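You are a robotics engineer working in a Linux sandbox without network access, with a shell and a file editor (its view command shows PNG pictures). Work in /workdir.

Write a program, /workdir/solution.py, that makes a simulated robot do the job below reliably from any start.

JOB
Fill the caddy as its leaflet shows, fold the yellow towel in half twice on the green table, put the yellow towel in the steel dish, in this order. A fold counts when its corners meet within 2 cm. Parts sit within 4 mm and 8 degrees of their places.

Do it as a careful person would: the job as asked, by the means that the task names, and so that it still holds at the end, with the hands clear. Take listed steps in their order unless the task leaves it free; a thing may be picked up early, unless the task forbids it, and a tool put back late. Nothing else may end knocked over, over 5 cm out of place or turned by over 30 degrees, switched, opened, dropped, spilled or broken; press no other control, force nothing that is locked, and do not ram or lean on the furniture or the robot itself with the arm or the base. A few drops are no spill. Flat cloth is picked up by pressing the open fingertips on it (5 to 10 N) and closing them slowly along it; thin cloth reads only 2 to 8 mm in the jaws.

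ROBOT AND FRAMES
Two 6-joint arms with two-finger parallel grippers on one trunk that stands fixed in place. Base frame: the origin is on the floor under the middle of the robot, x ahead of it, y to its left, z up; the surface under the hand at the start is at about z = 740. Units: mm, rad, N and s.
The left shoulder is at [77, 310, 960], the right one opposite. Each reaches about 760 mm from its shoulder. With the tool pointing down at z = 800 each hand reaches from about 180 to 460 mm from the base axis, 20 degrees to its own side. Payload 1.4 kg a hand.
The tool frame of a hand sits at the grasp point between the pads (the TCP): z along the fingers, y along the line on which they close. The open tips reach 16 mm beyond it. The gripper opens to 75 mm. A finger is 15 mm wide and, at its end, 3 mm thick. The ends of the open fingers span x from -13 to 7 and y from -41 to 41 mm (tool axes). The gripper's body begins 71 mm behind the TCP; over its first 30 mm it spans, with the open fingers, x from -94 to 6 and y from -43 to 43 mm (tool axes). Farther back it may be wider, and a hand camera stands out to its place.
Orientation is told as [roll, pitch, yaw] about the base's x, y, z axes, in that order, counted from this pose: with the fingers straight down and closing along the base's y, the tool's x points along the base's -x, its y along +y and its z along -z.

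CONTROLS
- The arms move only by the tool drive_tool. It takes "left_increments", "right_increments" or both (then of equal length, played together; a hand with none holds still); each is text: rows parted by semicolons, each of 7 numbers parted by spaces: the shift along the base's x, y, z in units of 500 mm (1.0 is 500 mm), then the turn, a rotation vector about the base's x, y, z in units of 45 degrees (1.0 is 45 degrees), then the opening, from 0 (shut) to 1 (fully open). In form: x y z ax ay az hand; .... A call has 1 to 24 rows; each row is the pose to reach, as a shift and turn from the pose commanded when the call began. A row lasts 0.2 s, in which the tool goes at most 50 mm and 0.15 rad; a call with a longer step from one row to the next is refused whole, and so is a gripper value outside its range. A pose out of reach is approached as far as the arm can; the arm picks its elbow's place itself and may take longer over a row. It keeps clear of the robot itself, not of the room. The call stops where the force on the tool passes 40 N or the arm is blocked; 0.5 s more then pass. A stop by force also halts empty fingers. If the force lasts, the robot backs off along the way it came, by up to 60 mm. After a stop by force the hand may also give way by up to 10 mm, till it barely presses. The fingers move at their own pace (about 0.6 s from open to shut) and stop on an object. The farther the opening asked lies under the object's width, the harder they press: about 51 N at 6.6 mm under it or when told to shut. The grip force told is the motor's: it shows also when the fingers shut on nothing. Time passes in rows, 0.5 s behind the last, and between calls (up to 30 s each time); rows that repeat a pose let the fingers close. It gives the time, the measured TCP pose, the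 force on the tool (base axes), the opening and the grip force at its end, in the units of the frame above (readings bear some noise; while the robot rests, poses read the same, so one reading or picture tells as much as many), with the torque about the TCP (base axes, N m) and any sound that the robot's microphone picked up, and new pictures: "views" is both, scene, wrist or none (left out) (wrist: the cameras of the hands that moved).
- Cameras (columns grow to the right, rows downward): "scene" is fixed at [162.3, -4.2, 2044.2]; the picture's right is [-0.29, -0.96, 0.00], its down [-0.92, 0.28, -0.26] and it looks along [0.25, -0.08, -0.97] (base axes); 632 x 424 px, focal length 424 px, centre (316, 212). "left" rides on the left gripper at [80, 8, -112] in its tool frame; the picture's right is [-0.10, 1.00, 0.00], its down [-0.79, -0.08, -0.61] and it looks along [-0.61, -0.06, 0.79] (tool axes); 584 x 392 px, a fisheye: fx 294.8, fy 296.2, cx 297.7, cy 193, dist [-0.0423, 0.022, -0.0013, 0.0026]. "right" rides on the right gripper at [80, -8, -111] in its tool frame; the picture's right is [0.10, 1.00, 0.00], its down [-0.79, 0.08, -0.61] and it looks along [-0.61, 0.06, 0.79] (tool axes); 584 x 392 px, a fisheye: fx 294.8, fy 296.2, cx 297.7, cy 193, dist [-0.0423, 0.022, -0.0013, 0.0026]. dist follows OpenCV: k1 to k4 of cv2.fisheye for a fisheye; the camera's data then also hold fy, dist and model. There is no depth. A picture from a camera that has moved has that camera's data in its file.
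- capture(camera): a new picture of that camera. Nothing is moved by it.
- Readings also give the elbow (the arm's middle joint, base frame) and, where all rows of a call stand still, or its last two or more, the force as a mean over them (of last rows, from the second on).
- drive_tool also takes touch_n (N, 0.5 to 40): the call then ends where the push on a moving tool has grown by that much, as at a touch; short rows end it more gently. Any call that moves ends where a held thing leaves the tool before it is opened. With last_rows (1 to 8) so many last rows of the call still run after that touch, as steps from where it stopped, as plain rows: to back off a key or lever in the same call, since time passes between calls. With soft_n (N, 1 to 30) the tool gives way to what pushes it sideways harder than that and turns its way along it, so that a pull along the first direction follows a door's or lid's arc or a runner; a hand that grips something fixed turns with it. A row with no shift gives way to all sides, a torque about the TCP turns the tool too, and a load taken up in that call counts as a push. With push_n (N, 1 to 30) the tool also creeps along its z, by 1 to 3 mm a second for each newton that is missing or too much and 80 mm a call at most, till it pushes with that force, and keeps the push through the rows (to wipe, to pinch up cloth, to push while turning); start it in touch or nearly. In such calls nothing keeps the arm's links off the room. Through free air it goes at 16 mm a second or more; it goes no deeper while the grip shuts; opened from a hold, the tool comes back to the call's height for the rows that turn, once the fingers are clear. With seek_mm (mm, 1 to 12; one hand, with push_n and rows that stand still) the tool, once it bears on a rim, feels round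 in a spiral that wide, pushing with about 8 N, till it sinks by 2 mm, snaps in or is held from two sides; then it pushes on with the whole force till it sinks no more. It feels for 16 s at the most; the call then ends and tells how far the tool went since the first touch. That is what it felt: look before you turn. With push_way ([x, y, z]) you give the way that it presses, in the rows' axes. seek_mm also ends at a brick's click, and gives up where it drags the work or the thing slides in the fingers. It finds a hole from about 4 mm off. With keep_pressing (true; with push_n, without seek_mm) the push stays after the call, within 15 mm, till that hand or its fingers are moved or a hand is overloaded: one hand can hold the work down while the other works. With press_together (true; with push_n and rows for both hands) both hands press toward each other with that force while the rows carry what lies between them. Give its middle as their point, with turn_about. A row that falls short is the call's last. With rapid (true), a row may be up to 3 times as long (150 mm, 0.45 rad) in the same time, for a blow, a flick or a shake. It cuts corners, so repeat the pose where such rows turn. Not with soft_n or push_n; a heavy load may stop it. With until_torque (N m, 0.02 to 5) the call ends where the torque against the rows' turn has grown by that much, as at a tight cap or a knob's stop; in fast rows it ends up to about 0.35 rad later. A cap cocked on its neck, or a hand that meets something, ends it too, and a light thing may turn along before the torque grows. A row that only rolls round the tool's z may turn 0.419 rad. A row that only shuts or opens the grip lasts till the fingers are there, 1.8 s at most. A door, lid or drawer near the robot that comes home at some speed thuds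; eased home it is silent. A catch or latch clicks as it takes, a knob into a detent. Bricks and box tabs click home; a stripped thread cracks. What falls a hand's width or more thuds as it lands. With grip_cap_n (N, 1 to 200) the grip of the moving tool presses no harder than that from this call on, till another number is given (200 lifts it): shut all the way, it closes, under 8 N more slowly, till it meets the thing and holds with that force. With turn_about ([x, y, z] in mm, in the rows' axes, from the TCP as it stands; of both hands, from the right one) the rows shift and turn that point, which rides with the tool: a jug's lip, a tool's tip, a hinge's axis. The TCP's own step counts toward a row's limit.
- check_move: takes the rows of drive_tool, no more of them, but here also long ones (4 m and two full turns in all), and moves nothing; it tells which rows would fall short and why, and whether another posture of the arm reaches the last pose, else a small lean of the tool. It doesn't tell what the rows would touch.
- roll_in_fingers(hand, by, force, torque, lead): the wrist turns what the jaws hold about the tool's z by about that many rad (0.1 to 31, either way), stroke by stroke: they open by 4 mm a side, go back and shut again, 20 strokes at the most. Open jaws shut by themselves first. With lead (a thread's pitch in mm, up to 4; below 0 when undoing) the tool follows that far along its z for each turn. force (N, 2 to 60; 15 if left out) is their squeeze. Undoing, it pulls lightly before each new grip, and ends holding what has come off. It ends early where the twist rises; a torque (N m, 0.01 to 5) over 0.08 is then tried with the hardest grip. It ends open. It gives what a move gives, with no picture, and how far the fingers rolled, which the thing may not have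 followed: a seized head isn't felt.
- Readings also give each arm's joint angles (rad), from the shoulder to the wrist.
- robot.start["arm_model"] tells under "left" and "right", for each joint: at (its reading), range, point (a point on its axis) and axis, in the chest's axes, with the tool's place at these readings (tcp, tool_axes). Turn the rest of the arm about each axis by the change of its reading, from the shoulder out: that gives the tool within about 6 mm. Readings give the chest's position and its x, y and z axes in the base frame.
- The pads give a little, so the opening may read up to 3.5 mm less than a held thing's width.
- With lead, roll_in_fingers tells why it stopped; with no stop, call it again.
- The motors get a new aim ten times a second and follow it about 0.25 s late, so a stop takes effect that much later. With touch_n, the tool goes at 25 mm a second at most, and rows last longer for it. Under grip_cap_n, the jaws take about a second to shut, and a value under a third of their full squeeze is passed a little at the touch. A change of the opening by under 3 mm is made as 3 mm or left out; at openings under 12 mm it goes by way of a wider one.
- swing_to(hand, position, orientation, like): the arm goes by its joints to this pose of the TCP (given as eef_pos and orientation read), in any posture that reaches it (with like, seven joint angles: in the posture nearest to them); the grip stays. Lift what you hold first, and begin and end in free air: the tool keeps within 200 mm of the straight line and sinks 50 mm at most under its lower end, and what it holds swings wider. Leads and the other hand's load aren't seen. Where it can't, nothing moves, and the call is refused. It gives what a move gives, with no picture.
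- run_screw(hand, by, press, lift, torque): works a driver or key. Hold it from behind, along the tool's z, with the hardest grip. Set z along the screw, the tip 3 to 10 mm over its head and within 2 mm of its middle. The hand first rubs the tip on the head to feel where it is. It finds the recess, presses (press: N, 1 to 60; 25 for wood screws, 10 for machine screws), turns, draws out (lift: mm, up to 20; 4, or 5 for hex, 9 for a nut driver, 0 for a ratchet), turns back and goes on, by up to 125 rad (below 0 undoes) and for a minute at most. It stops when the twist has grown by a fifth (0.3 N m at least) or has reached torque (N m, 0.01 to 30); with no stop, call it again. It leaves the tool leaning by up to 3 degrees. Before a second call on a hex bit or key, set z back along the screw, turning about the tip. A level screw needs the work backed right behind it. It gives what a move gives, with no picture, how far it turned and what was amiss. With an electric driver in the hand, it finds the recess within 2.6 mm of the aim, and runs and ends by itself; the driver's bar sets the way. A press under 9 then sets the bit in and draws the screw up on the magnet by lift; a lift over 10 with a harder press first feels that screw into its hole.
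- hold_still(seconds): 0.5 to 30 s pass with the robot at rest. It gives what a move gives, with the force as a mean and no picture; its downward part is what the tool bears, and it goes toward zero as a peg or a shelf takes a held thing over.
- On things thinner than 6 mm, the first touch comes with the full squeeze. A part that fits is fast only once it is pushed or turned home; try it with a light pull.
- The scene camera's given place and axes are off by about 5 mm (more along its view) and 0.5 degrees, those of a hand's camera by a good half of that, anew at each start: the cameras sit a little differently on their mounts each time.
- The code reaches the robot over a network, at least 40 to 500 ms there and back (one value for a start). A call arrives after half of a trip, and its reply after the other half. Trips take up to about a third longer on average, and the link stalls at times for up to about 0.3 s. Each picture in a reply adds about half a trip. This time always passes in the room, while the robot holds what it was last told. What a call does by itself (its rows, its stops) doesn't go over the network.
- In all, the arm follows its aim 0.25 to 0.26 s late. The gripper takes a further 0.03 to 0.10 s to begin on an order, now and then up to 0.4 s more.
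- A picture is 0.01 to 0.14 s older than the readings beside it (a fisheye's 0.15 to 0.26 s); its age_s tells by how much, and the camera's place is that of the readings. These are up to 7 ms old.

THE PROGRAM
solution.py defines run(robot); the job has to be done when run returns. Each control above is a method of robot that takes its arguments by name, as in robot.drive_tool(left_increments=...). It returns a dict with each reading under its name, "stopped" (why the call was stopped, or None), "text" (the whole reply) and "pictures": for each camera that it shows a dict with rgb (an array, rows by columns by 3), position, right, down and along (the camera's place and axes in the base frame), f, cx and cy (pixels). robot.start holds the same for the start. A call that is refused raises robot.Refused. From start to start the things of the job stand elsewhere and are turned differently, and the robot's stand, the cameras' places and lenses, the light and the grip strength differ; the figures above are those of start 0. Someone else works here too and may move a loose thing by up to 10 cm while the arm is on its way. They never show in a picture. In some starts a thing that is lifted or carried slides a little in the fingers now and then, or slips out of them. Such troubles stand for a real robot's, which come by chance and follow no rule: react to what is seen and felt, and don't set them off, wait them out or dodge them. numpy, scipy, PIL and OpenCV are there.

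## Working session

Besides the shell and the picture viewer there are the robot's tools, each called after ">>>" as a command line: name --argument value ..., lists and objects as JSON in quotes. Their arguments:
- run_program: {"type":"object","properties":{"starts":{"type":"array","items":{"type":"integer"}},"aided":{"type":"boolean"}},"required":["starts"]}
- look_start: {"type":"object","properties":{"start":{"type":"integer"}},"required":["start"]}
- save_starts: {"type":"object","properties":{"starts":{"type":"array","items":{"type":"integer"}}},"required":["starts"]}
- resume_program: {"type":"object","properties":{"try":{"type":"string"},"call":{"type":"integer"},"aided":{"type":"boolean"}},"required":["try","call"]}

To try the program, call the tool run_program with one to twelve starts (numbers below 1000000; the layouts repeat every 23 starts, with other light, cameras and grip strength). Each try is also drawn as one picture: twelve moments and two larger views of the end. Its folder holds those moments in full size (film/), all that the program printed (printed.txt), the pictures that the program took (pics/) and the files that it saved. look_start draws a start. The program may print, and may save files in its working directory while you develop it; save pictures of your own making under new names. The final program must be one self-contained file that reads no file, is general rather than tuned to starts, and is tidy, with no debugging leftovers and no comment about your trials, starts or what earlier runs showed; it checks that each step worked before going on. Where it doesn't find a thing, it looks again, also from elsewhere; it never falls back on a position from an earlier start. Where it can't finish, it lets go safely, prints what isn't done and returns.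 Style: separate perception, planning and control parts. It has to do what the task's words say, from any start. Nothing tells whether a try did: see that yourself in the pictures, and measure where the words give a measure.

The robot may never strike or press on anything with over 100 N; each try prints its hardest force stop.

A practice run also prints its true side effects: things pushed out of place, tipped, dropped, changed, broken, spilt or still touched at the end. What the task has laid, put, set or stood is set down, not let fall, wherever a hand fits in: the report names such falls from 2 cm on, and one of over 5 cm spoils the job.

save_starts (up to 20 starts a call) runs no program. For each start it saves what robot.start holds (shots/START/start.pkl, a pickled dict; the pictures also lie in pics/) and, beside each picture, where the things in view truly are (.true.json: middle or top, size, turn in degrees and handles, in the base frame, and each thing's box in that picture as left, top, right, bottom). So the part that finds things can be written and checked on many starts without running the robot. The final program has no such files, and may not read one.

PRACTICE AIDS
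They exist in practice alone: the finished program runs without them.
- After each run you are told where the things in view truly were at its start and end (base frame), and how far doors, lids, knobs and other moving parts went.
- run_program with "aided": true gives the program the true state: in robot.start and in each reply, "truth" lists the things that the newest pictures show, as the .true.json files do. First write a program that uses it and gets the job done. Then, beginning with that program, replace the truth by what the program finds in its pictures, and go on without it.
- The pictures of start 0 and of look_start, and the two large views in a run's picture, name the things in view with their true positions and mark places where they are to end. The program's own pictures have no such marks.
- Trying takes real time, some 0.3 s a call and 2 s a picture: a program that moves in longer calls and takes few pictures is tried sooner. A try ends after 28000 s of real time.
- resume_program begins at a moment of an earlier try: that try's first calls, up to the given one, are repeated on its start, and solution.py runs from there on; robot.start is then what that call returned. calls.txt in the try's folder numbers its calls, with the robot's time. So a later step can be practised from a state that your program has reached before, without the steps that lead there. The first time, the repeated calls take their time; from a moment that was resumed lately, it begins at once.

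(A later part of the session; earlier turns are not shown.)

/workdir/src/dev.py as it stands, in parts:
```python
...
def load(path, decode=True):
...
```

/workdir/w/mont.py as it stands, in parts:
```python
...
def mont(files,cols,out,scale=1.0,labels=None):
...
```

```bash
cd /workdir; paste <(cut -c1-85 runs/014_start5/dbg.txt) <(sed 's/^[^[]*//' runs/014_start20/dbg.txt | sed 's/\] .*/]/')
```

```text
2 step 3.1 [-0.9 -3.2 -2.7  2.9 -0.3 -3.9] [0.5 0.4 1.6]	[ 1.3 -1.4 -8.   3.5  4.1  1.3]
3  hold 4.2 [-1.5 -3.3 -2.9  3.2 -0.3 -3.5] [0.5 0.6 1.7]	[ 1.  -1.9 -7.8  3.7  4.1  1. ]
4  hold 5.3 [-1.5 -3.3 -2.9  3.2 -0.3 -3.5] [0.5 0.6 1.7]	[ 1.  -1.8 -7.5  3.3  4.1  1. ]
5  hold 6.5 [-1.5 -3.7 -2.4  3.1 -0.3 -3.5] [0.4 0.6 1.7]	[ 1.3 -1.8 -7.5  3.3  4.1  1.3]
6  hold 7.6 [-1.5 -3.5 -2.2  2.7 -0.3 -3.5] [0.4 0.6 1.6]	[ 1.3 -2.1 -7.   3.2  4.1  1.3]
7  hold3 11.2 [-1.5 -3.7 -1.5  2.2 -0.3 -3.5] [0.3 0.6 1.5]	[ 1.3 -2.3 -6.3  2.7  4.1  1.3]
8 step 12.4 [ 1.7 -7.3 10.7 -6.7  4.   3.8] [-1.2 -0.2 -0. ]	[ 1.1 -4.8  5.  -2.4  2.9  1.1]
9  hold 13.5 [ 1.7 -8.  11.2 -7.5  4.   3.7] [-1.1 -0.2  0.1]	[ 2.2 -5.9  5.6 -4.1  4.8  2.2]
10  hold 14.6 [ 1.5 -8.  11.2 -7.5  3.9  3.5] [-1.1 -0.1  0.1]	[ 2.2 -5.9  5.6 -4.1  4.8  2.2]
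11  hold 15.7 [ 1.5 -8.  11.2 -7.5  3.9  3.5] [-1.1 -0.1  0.1]	[ 2.2 -5.6  5.1 -3.9  4.8  2.3]
12  hold 16.8 [ 1.5 -8.  11.2 -7.5  3.9  3.5] [-1.1 -0.1  0.1]	[ 2.2 -5.6  5.1 -3.9  4.8  2.3]
13  hold3 20.5 [ 1.5 -7.7 10.4 -7.   3.9  3.5] [-1.  -0.1  0.2]	[ 2.  -5.3  4.3 -3.3  4.8  2. ]
14 step 21.7 [-2.8  2.7 -0.5 -4.2 -0.2 -2.8] [ 1.   1.  -0.8]	[-0.8  7.4 -4.5 -1.9 -2.2 -2.7]
15  hold 22.8 [-3.8  2.8 -0.2 -4.6 -2.3 -3.8] [ 1.   1.  -0.9]	[-1.   8.1 -4.2 -2.9 -2.2 -3. ]
16  hold 23.9 [-3.8  2.8 -0.2 -4.6 -2.3 -3.8] [ 1.   1.  -0.9]	[-1.   8.1 -4.2 -2.9 -2.2 -3. ]
17  hold 25.0 [-3.8  2.8 -0.2 -4.6 -2.3 -3.8] [ 1.   1.  -0.9]	[-1.   8.1 -4.2 -2.9 -2.2 -3. ]
18  hold 26.1 [-3.8  2.4  0.3 -4.7 -2.3 -3.8] [ 0.9  1.  -0.9]	[-1.   7.7 -3.7 -3.  -2.2 -3. ]
19  hold3 29.8 [-3.5  2.   0.8 -4.8 -2.3 -3.5] [ 0.8  0.9 -0.9]	[-0.8  7.7 -3.7 -3.  -2.2 -2.7]
20 stair3 30.6 [-4.9 -0.7 -2.1 -2.2 -5.2 -6.4] [1.2 1.  0.6]	[-2.9  4.7 -3.5 -1.2 -5.2 -6.4]
21 stair3 31.4 [-1.5 -3.9  2.8 -1.8 -2.2 -8.5] [-0.2  0.5  0.5]	[-2.3  0.6 -0.6 -0.9 -2.7 -1.3]
22 stair3 32.2 [-0.8 -6.7  0.2  0.5 -1.5 -2.3] [0.2 0.1 2. ]	[-0.  -1.8 -0.2 -0.9 -1.6 -2.5]
23 stair3 33.0 [-3.1 -3.2  1.6  2.6 -4.5 -4.1] [-0.9  0.4  0.7]	[-2.4 -3.  -4.1  3.2 -4.5 -3.4]
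24 stair3 33.8 [-4.3 -5.3 -1.5  3.8 -7.5 -6.8] [-0.1  0.4  2. ]	[-2.  -4.1 -2.5  1.7 -5.2 -2.5]
25 stair3 34.6 [-2.7 -6.  -3.1  5.3 -7.5 -8.8] [0.1 0.  2.6]	[-4.2 -6.9 -1.1  0.2 -8.2 -4.3]
26 stair3 35.4 [-2.4 -6.6 -1.5  4.4 -5.9 -0.9] [-0.1 -0.2  2.4]	[-2.  -9.8  3.7 -4.6 -4.1 -5.5]
27 stair-3 36.2 [-3.1 -1.2 -0.7  3.2 -3.   1.9] [-0.5  0.4  0.6]	[-1.1 -2.9  3.6 -3.5 -1.2 -3.1]
28 stair-3 37.0 [0.4 1.1 2.  1.3 2.  4.9] [-1.   0.  -0.7]	[-1.7  0.4  4.6 -4.7  1.8 -0.3]
29 stair-3 37.8 [-0.6  2.3  3.8 -1.  -0.4 -1.6] [-1.1  0.2 -1.5]	[-2.6  2.2  2.3 -3.2  0.8  2.4]
30 stair-3 38.7 [ 0.6  6.8  2.3 -1.   2.5  1.1] [-1.   0.2 -2.5]	[ 1.3  6.7  3.7 -2.2  3.8  5.8]
31 stair-3 39.5 [ 3.2  4.6  2.7 -1.1  5.7  5.2] [-0.9 -0.3 -2. ]	[ 0.5  2.9  1.  -2.8 -0.5  2.5]
32 stair-3 40.3 [3.  5.9 3.  0.2 8.6 6.5] [-1.4  0.2 -2.4]	[ 3.   6.8  3.1 -2.8  4.6  6.5]
33 stair-3 41.1 [ 3.6  3.5 -0.3 -0.3  7.1  1.6] [-0.1 -0.  -1. ]	[ 3.6  8.1  4.7 -2.7  7.5  8.6]
34 stair-3 41.9 [4.5 7.2 0.4 0.4 9.1 5. ] [-0.7 -0.2 -2.2]	[ 2.6  5.   5.2 -4.2  4.9  2.1]
35 stair-3 42.7 [ 6.   9.1 -1.2  1.  11.2  9. ] [-0.4 -0.5 -2.5]	[ 4.4  7.7  4.5 -3.2  8.   5.4]
36 dither 46.1 [ 0.8  5.1  1.1 -4.2  1.5 -1.1] [ 0.4  0.  -1.9]	[-1.  -2.  -1.   0.   2.4 -1.9]
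37  hold 48.8 [ 0.8  5.4  0.6 -4.   1.5 -1.1] [ 0.5  0.  -1.9]	[-1.  -1.9 -0.7 -0.4  2.4 -1.9]
38 dither 52.2 [ 0.5  1.5  0.2  0.4  1.5 -0.5] [-0.2  0.1 -0.5]	[ 0.3  2.  -2.1  2.2  1.5 -0.7]
39  hold 54.8 [ 0.5  1.5  0.2  0.4  1.5 -0.5] [-0.2  0.1 -0.5]	[ 0.3  1.6 -1.6  2.1  1.5 -0.7]
```

```bash
cd /workdir; python - <<'E'
import sys; sys.path.insert(0,'/workdir/src'); sys.path.insert(0,'/workdir/w')
import dev,cv2; from mont import mont
ims=[];lab=[]
for run,ns in (('013_start5',(38,98,121,159)),('013_start20',(27,30,37,75,197))):
  for n,name,kw,r in dev.load(f'/workdir/runs/{run}/log.pkl',False):
    if n in ns:
        for c,p in r['pictures'].items(): ims.append(cv2.imdecode(p['rgb'],1)[:230,130:460,::-1].copy()); lab.append(f'{run[-2:]} {n}')
mont(ims,3,'/workdir/w/a.png',scale=1.9,labels=lab)
E
head -24 runs/013_start20/dbg.txt
```

```text
15 lost set()
15 == bowl left 32 14.4
18 sight bowl 0.59 [621.2 156.9 741.3] [622.8 156.  740. ] None
22 sight bowl 0.54 [623.1 158.2 741.6] [623.7 157.9 741.3] None
26 gripped bowl 56.6 [-0.6  1.  -3. ]
27   grip 0.5 [ 1.3  0.7  0.2 -0.1 -0.5 -0. ] None
30   grip 0.44 [-0.1  0.1  0.1 -0.  -0.2  0. ] True
30   grip 0.52 [-1.7  0.1  0.6  0.   0.3 -0. ] True
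30 line bowl [-2.   2.8  9.7]
32   grip 0.46 [-0.4 -0.   0.  -0.   0.4 -0. ] True
32   grip 0.5 [ 0.2 -0.2  0.  -0.   2.4 -0. ] True
32 line bowl [-1.4  1.8  5.3]
34   grip 0.47 [-0.  -0.1 -0.   0.   0.  -0. ] True
34   grip 0.49 [ 0.4 -0.  -0.2  0.  -0.   0. ] True
34 line bowl [-1.1  1.6  5.2]
36   grip 0.47 [ 0. -0. -0.  0. -0.  0.] True
36   grip 0.47 [-2.3  0.2  0.5 -0.  -1.5  0. ] True
36 line bowl [-2.9  3.2  5.6]
38 enter bowl [-2.2  3.   4.6] [0.7 0.8 0.2]
40   grip 0.51 [-0.  0.  0. -0.  0. -0.] True
40 line bowl [-5.3  4.  13.2]
42   grip 0.53 [-0.1  0.   0.   0.1 -0.1 -0. ] True
42 line bowl [ 2.  -0.8  7.4]
44   grip 0.54 [-0.2  0.1 -0.  -0.1 -0.7 -0. ] True
```

View /workdir/w/a.png

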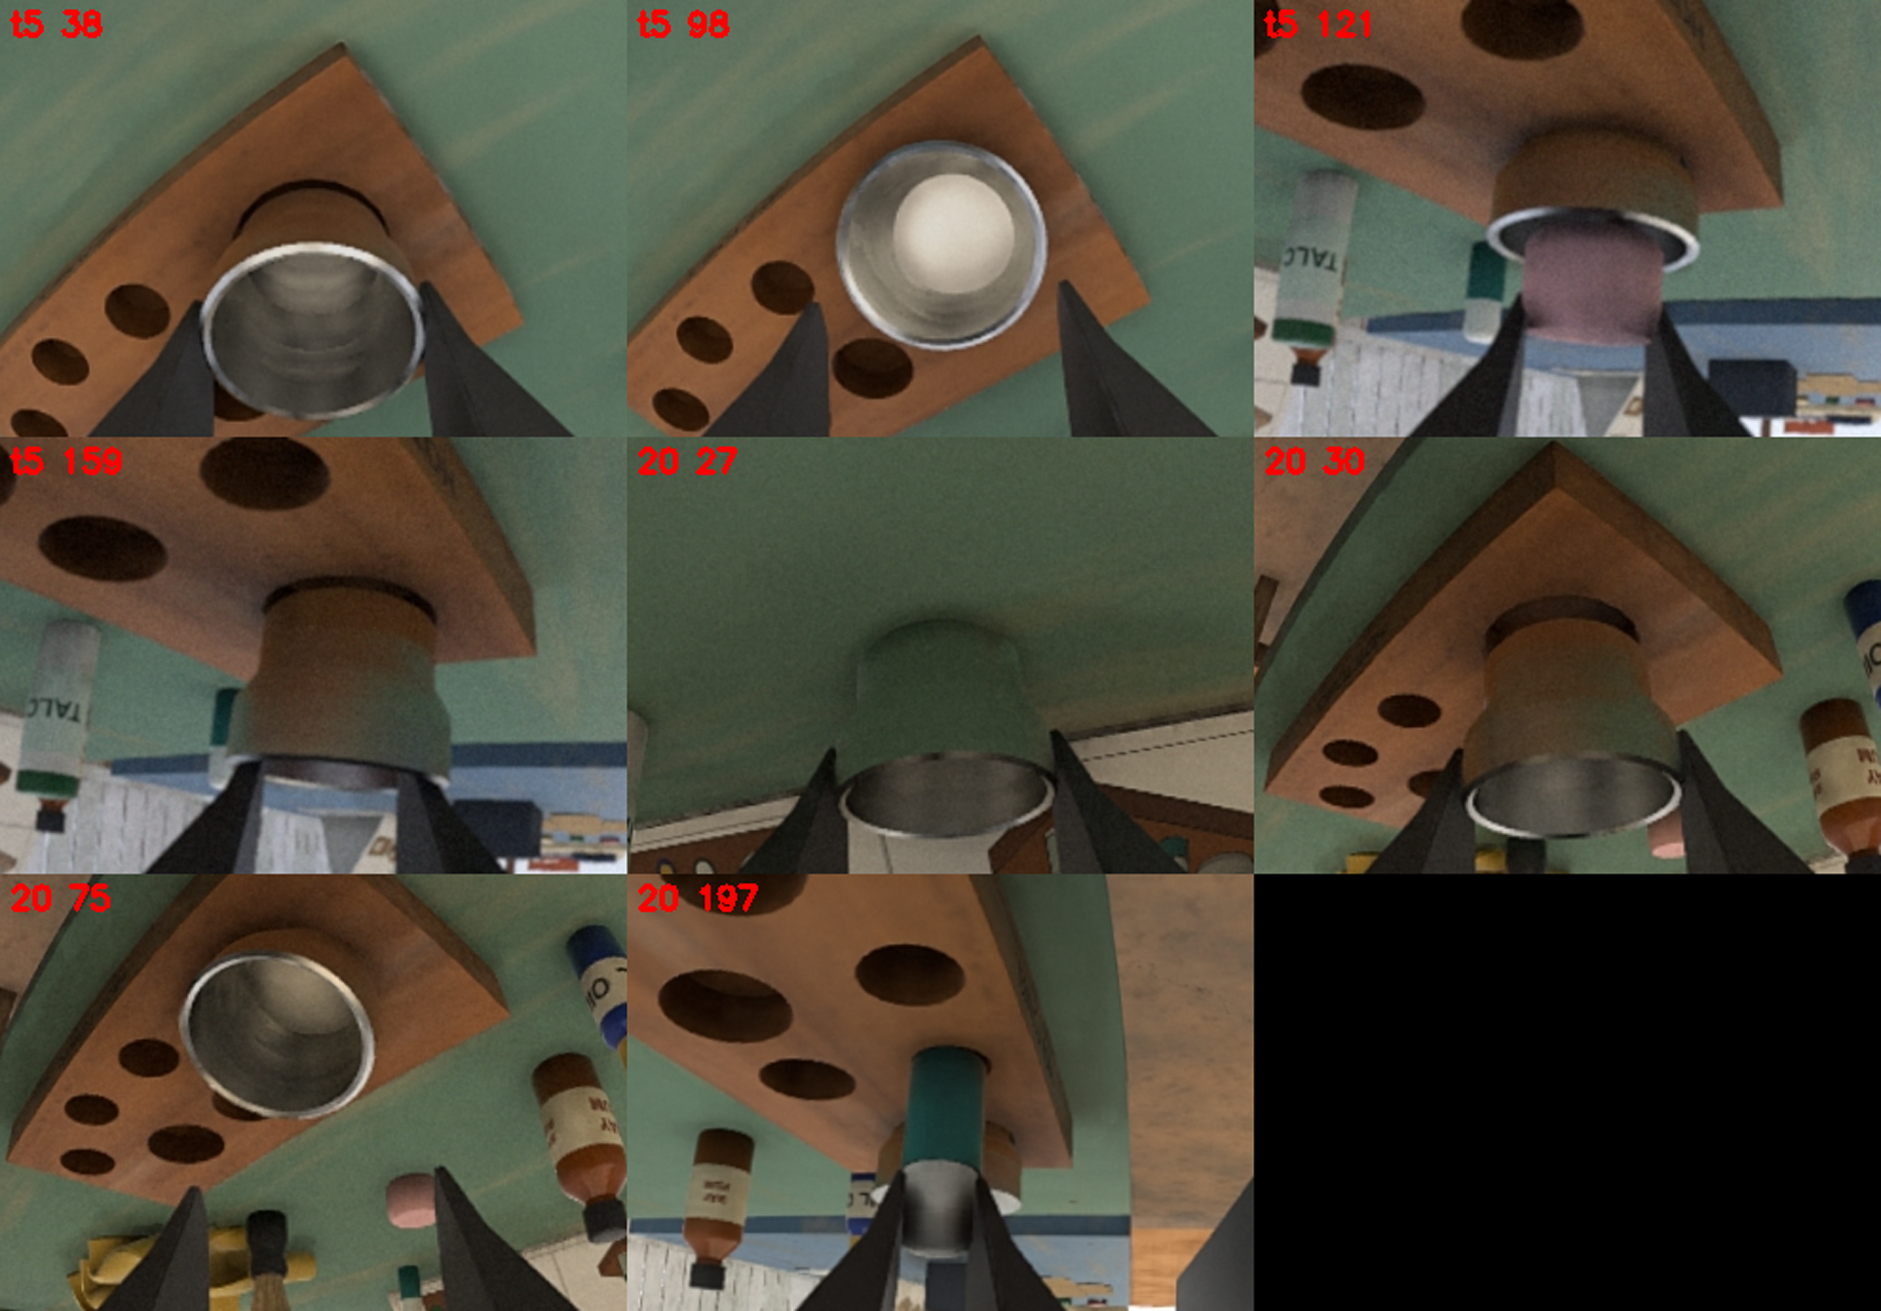

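```bash
cd /workdir; python - <<'E'
import sys,re,glob; sys.path.insert(0,'/workdir/src'); sys.path.insert(0,'/workdir/w')
import dev,numpy as np
for run in ('013_start0','013_start3','013_start5','013_start20'):
  seen=set()
  for n,name,kw,r in dev.load(f'/workdir/runs/{run}/log.pkl',False):
    t=[l[:230] for l in r.get('text','').split('\n') if 'reach' in l or 'topped' in l]
    if t and t[0][-60:] not in seen and len(seen)<3: seen.add(t[0][-60:]); print(run,n,t,np.round(r['left_eef_pos']),np.round(r['left_joint angles'],2))
  Z={}
  for l in open(f'runs/{run}/dbg.txt'):
    m=re.match(r'\d+ sight (\w+) [\d.]+ \[ *(\S+) +(\S+) +([\d.]+) *\].* (\w+)$',l.strip())
    if m: Z.setdefault(m[1],[]).append(round(float(m[4])-740,1))
  print(Z)
E
```

```text
{'bowl': [1.9, 2.6], 'soap': [-0.1, -0.1], 'lid': [1.2, 1.3], 'wax': [-0.6, -0.1], 'oil': [-0.2, -0.6, -0.5, -0.5], 'talc': [1.8, 1.6], 'flask': [-1.3, -0.7], 'brush': [-0.5, -0.2]}
013_start3 202 ["right hand out of reach, approached as far as the arm can: row 1 (row 1: the arm would meet the robot's body; short by 3.0 mm and 0.017 rad)"] [260. 513. 958.] [-0.82  0.18  0.    1.7   1.19  1.54 -0.06]
013_start3 233 ["right hand out of reach, approached as far as the arm can: row 3 (row 3: the arm would meet the robot's body; short by 3.0 mm and 0.0 rad)"] [260. 513. 958.] [-0.82  0.18  0.    1.7   1.19  1.54 -0.06]
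013_start3 253 ["right hand out of reach, approached as far as the arm can: row 3 (row 3: the arm would meet the robot's body; short by 4.0 mm and 0.0 rad)"] [260. 513. 958.] [-0.82  0.18  0.    1.7   1.19  1.54 -0.06]
{'bowl': [1.8, 2.1], 'soap': [-0.7, -1.3], 'lid': [0.8, 0.8], 'wax': [-0.8, -1.1], 'oil': [-0.5, -0.5], 'talc': [-0.1, 0.9], 'flask': [-0.9, -0.5], 'brush': [-1.0, -0.5]}
{'bowl': [2.2, 2.4], 'soap': [2.3, 2.8], 'lid': [1.4, 2.1], 'wax': [-0.4, -0.6], 'oil': [-0.6, -0.9], 'talc': [-0.2, 0.4], 'flask': [-0.6, -0.5], 'brush': [-0.8, -0.5]}
013_start20 31 ["left hand out of reach, approached as far as the arm can: row 1 (row 1: the arm would meet the robot's body; short by 5.0 mm and 0.0 rad)"] [263. 199. 820.] [ 0.4  -0.28  0.    2.82  0.04  1.4  -0.32]
013_start20 33 ["left hand out of reach, approached as far as the arm can: row 1 (row 1: the arm would meet the robot's body; short by 6.0 mm and 0.052 rad)"] [263. 199. 820.] [ 0.4  -0.28  0.    2.82  0.04  1.4  -0.32]
013_start20 35 ["left hand out of reach, approached as far as the arm can: row 1 (row 1: the arm would meet the robot's body; short by 5.0 mm and 0.052 rad)"] [263. 199. 820.] [ 0.4  -0.28  0.    2.82  0.04  1.4  -0.32]
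{'bowl': [1.3, 1.6], 'soap': [-0.2, -0.7], 'lid': [1.3, 2.2], 'wax': [0.0, 0.6], 'oil': [-0.5, -1.1], 'talc': [2.1, 2.7], 'flask': [-1.0, -0.8], 'brush': [-0.2, -0.2]}
```

```bash
cd /workdir; ls; wc -l src/*.py
```

```text
pics
runs
shots
solution.py
src
start0
w
   218 src/a_geom.py
   502 src/b_calib.py
   350 src/c_things.py
   126 src/d_scene.py
   137 src/d_towel.py
    36 src/dev.py
   169 src/e_space.py
    93 src/e_transfer.py
   136 src/f_rig.py
    88 src/g_moves.py
   120 src/h_caddy.py
    46 src/m0.py
   101 src/x0.py
  2122 total
```

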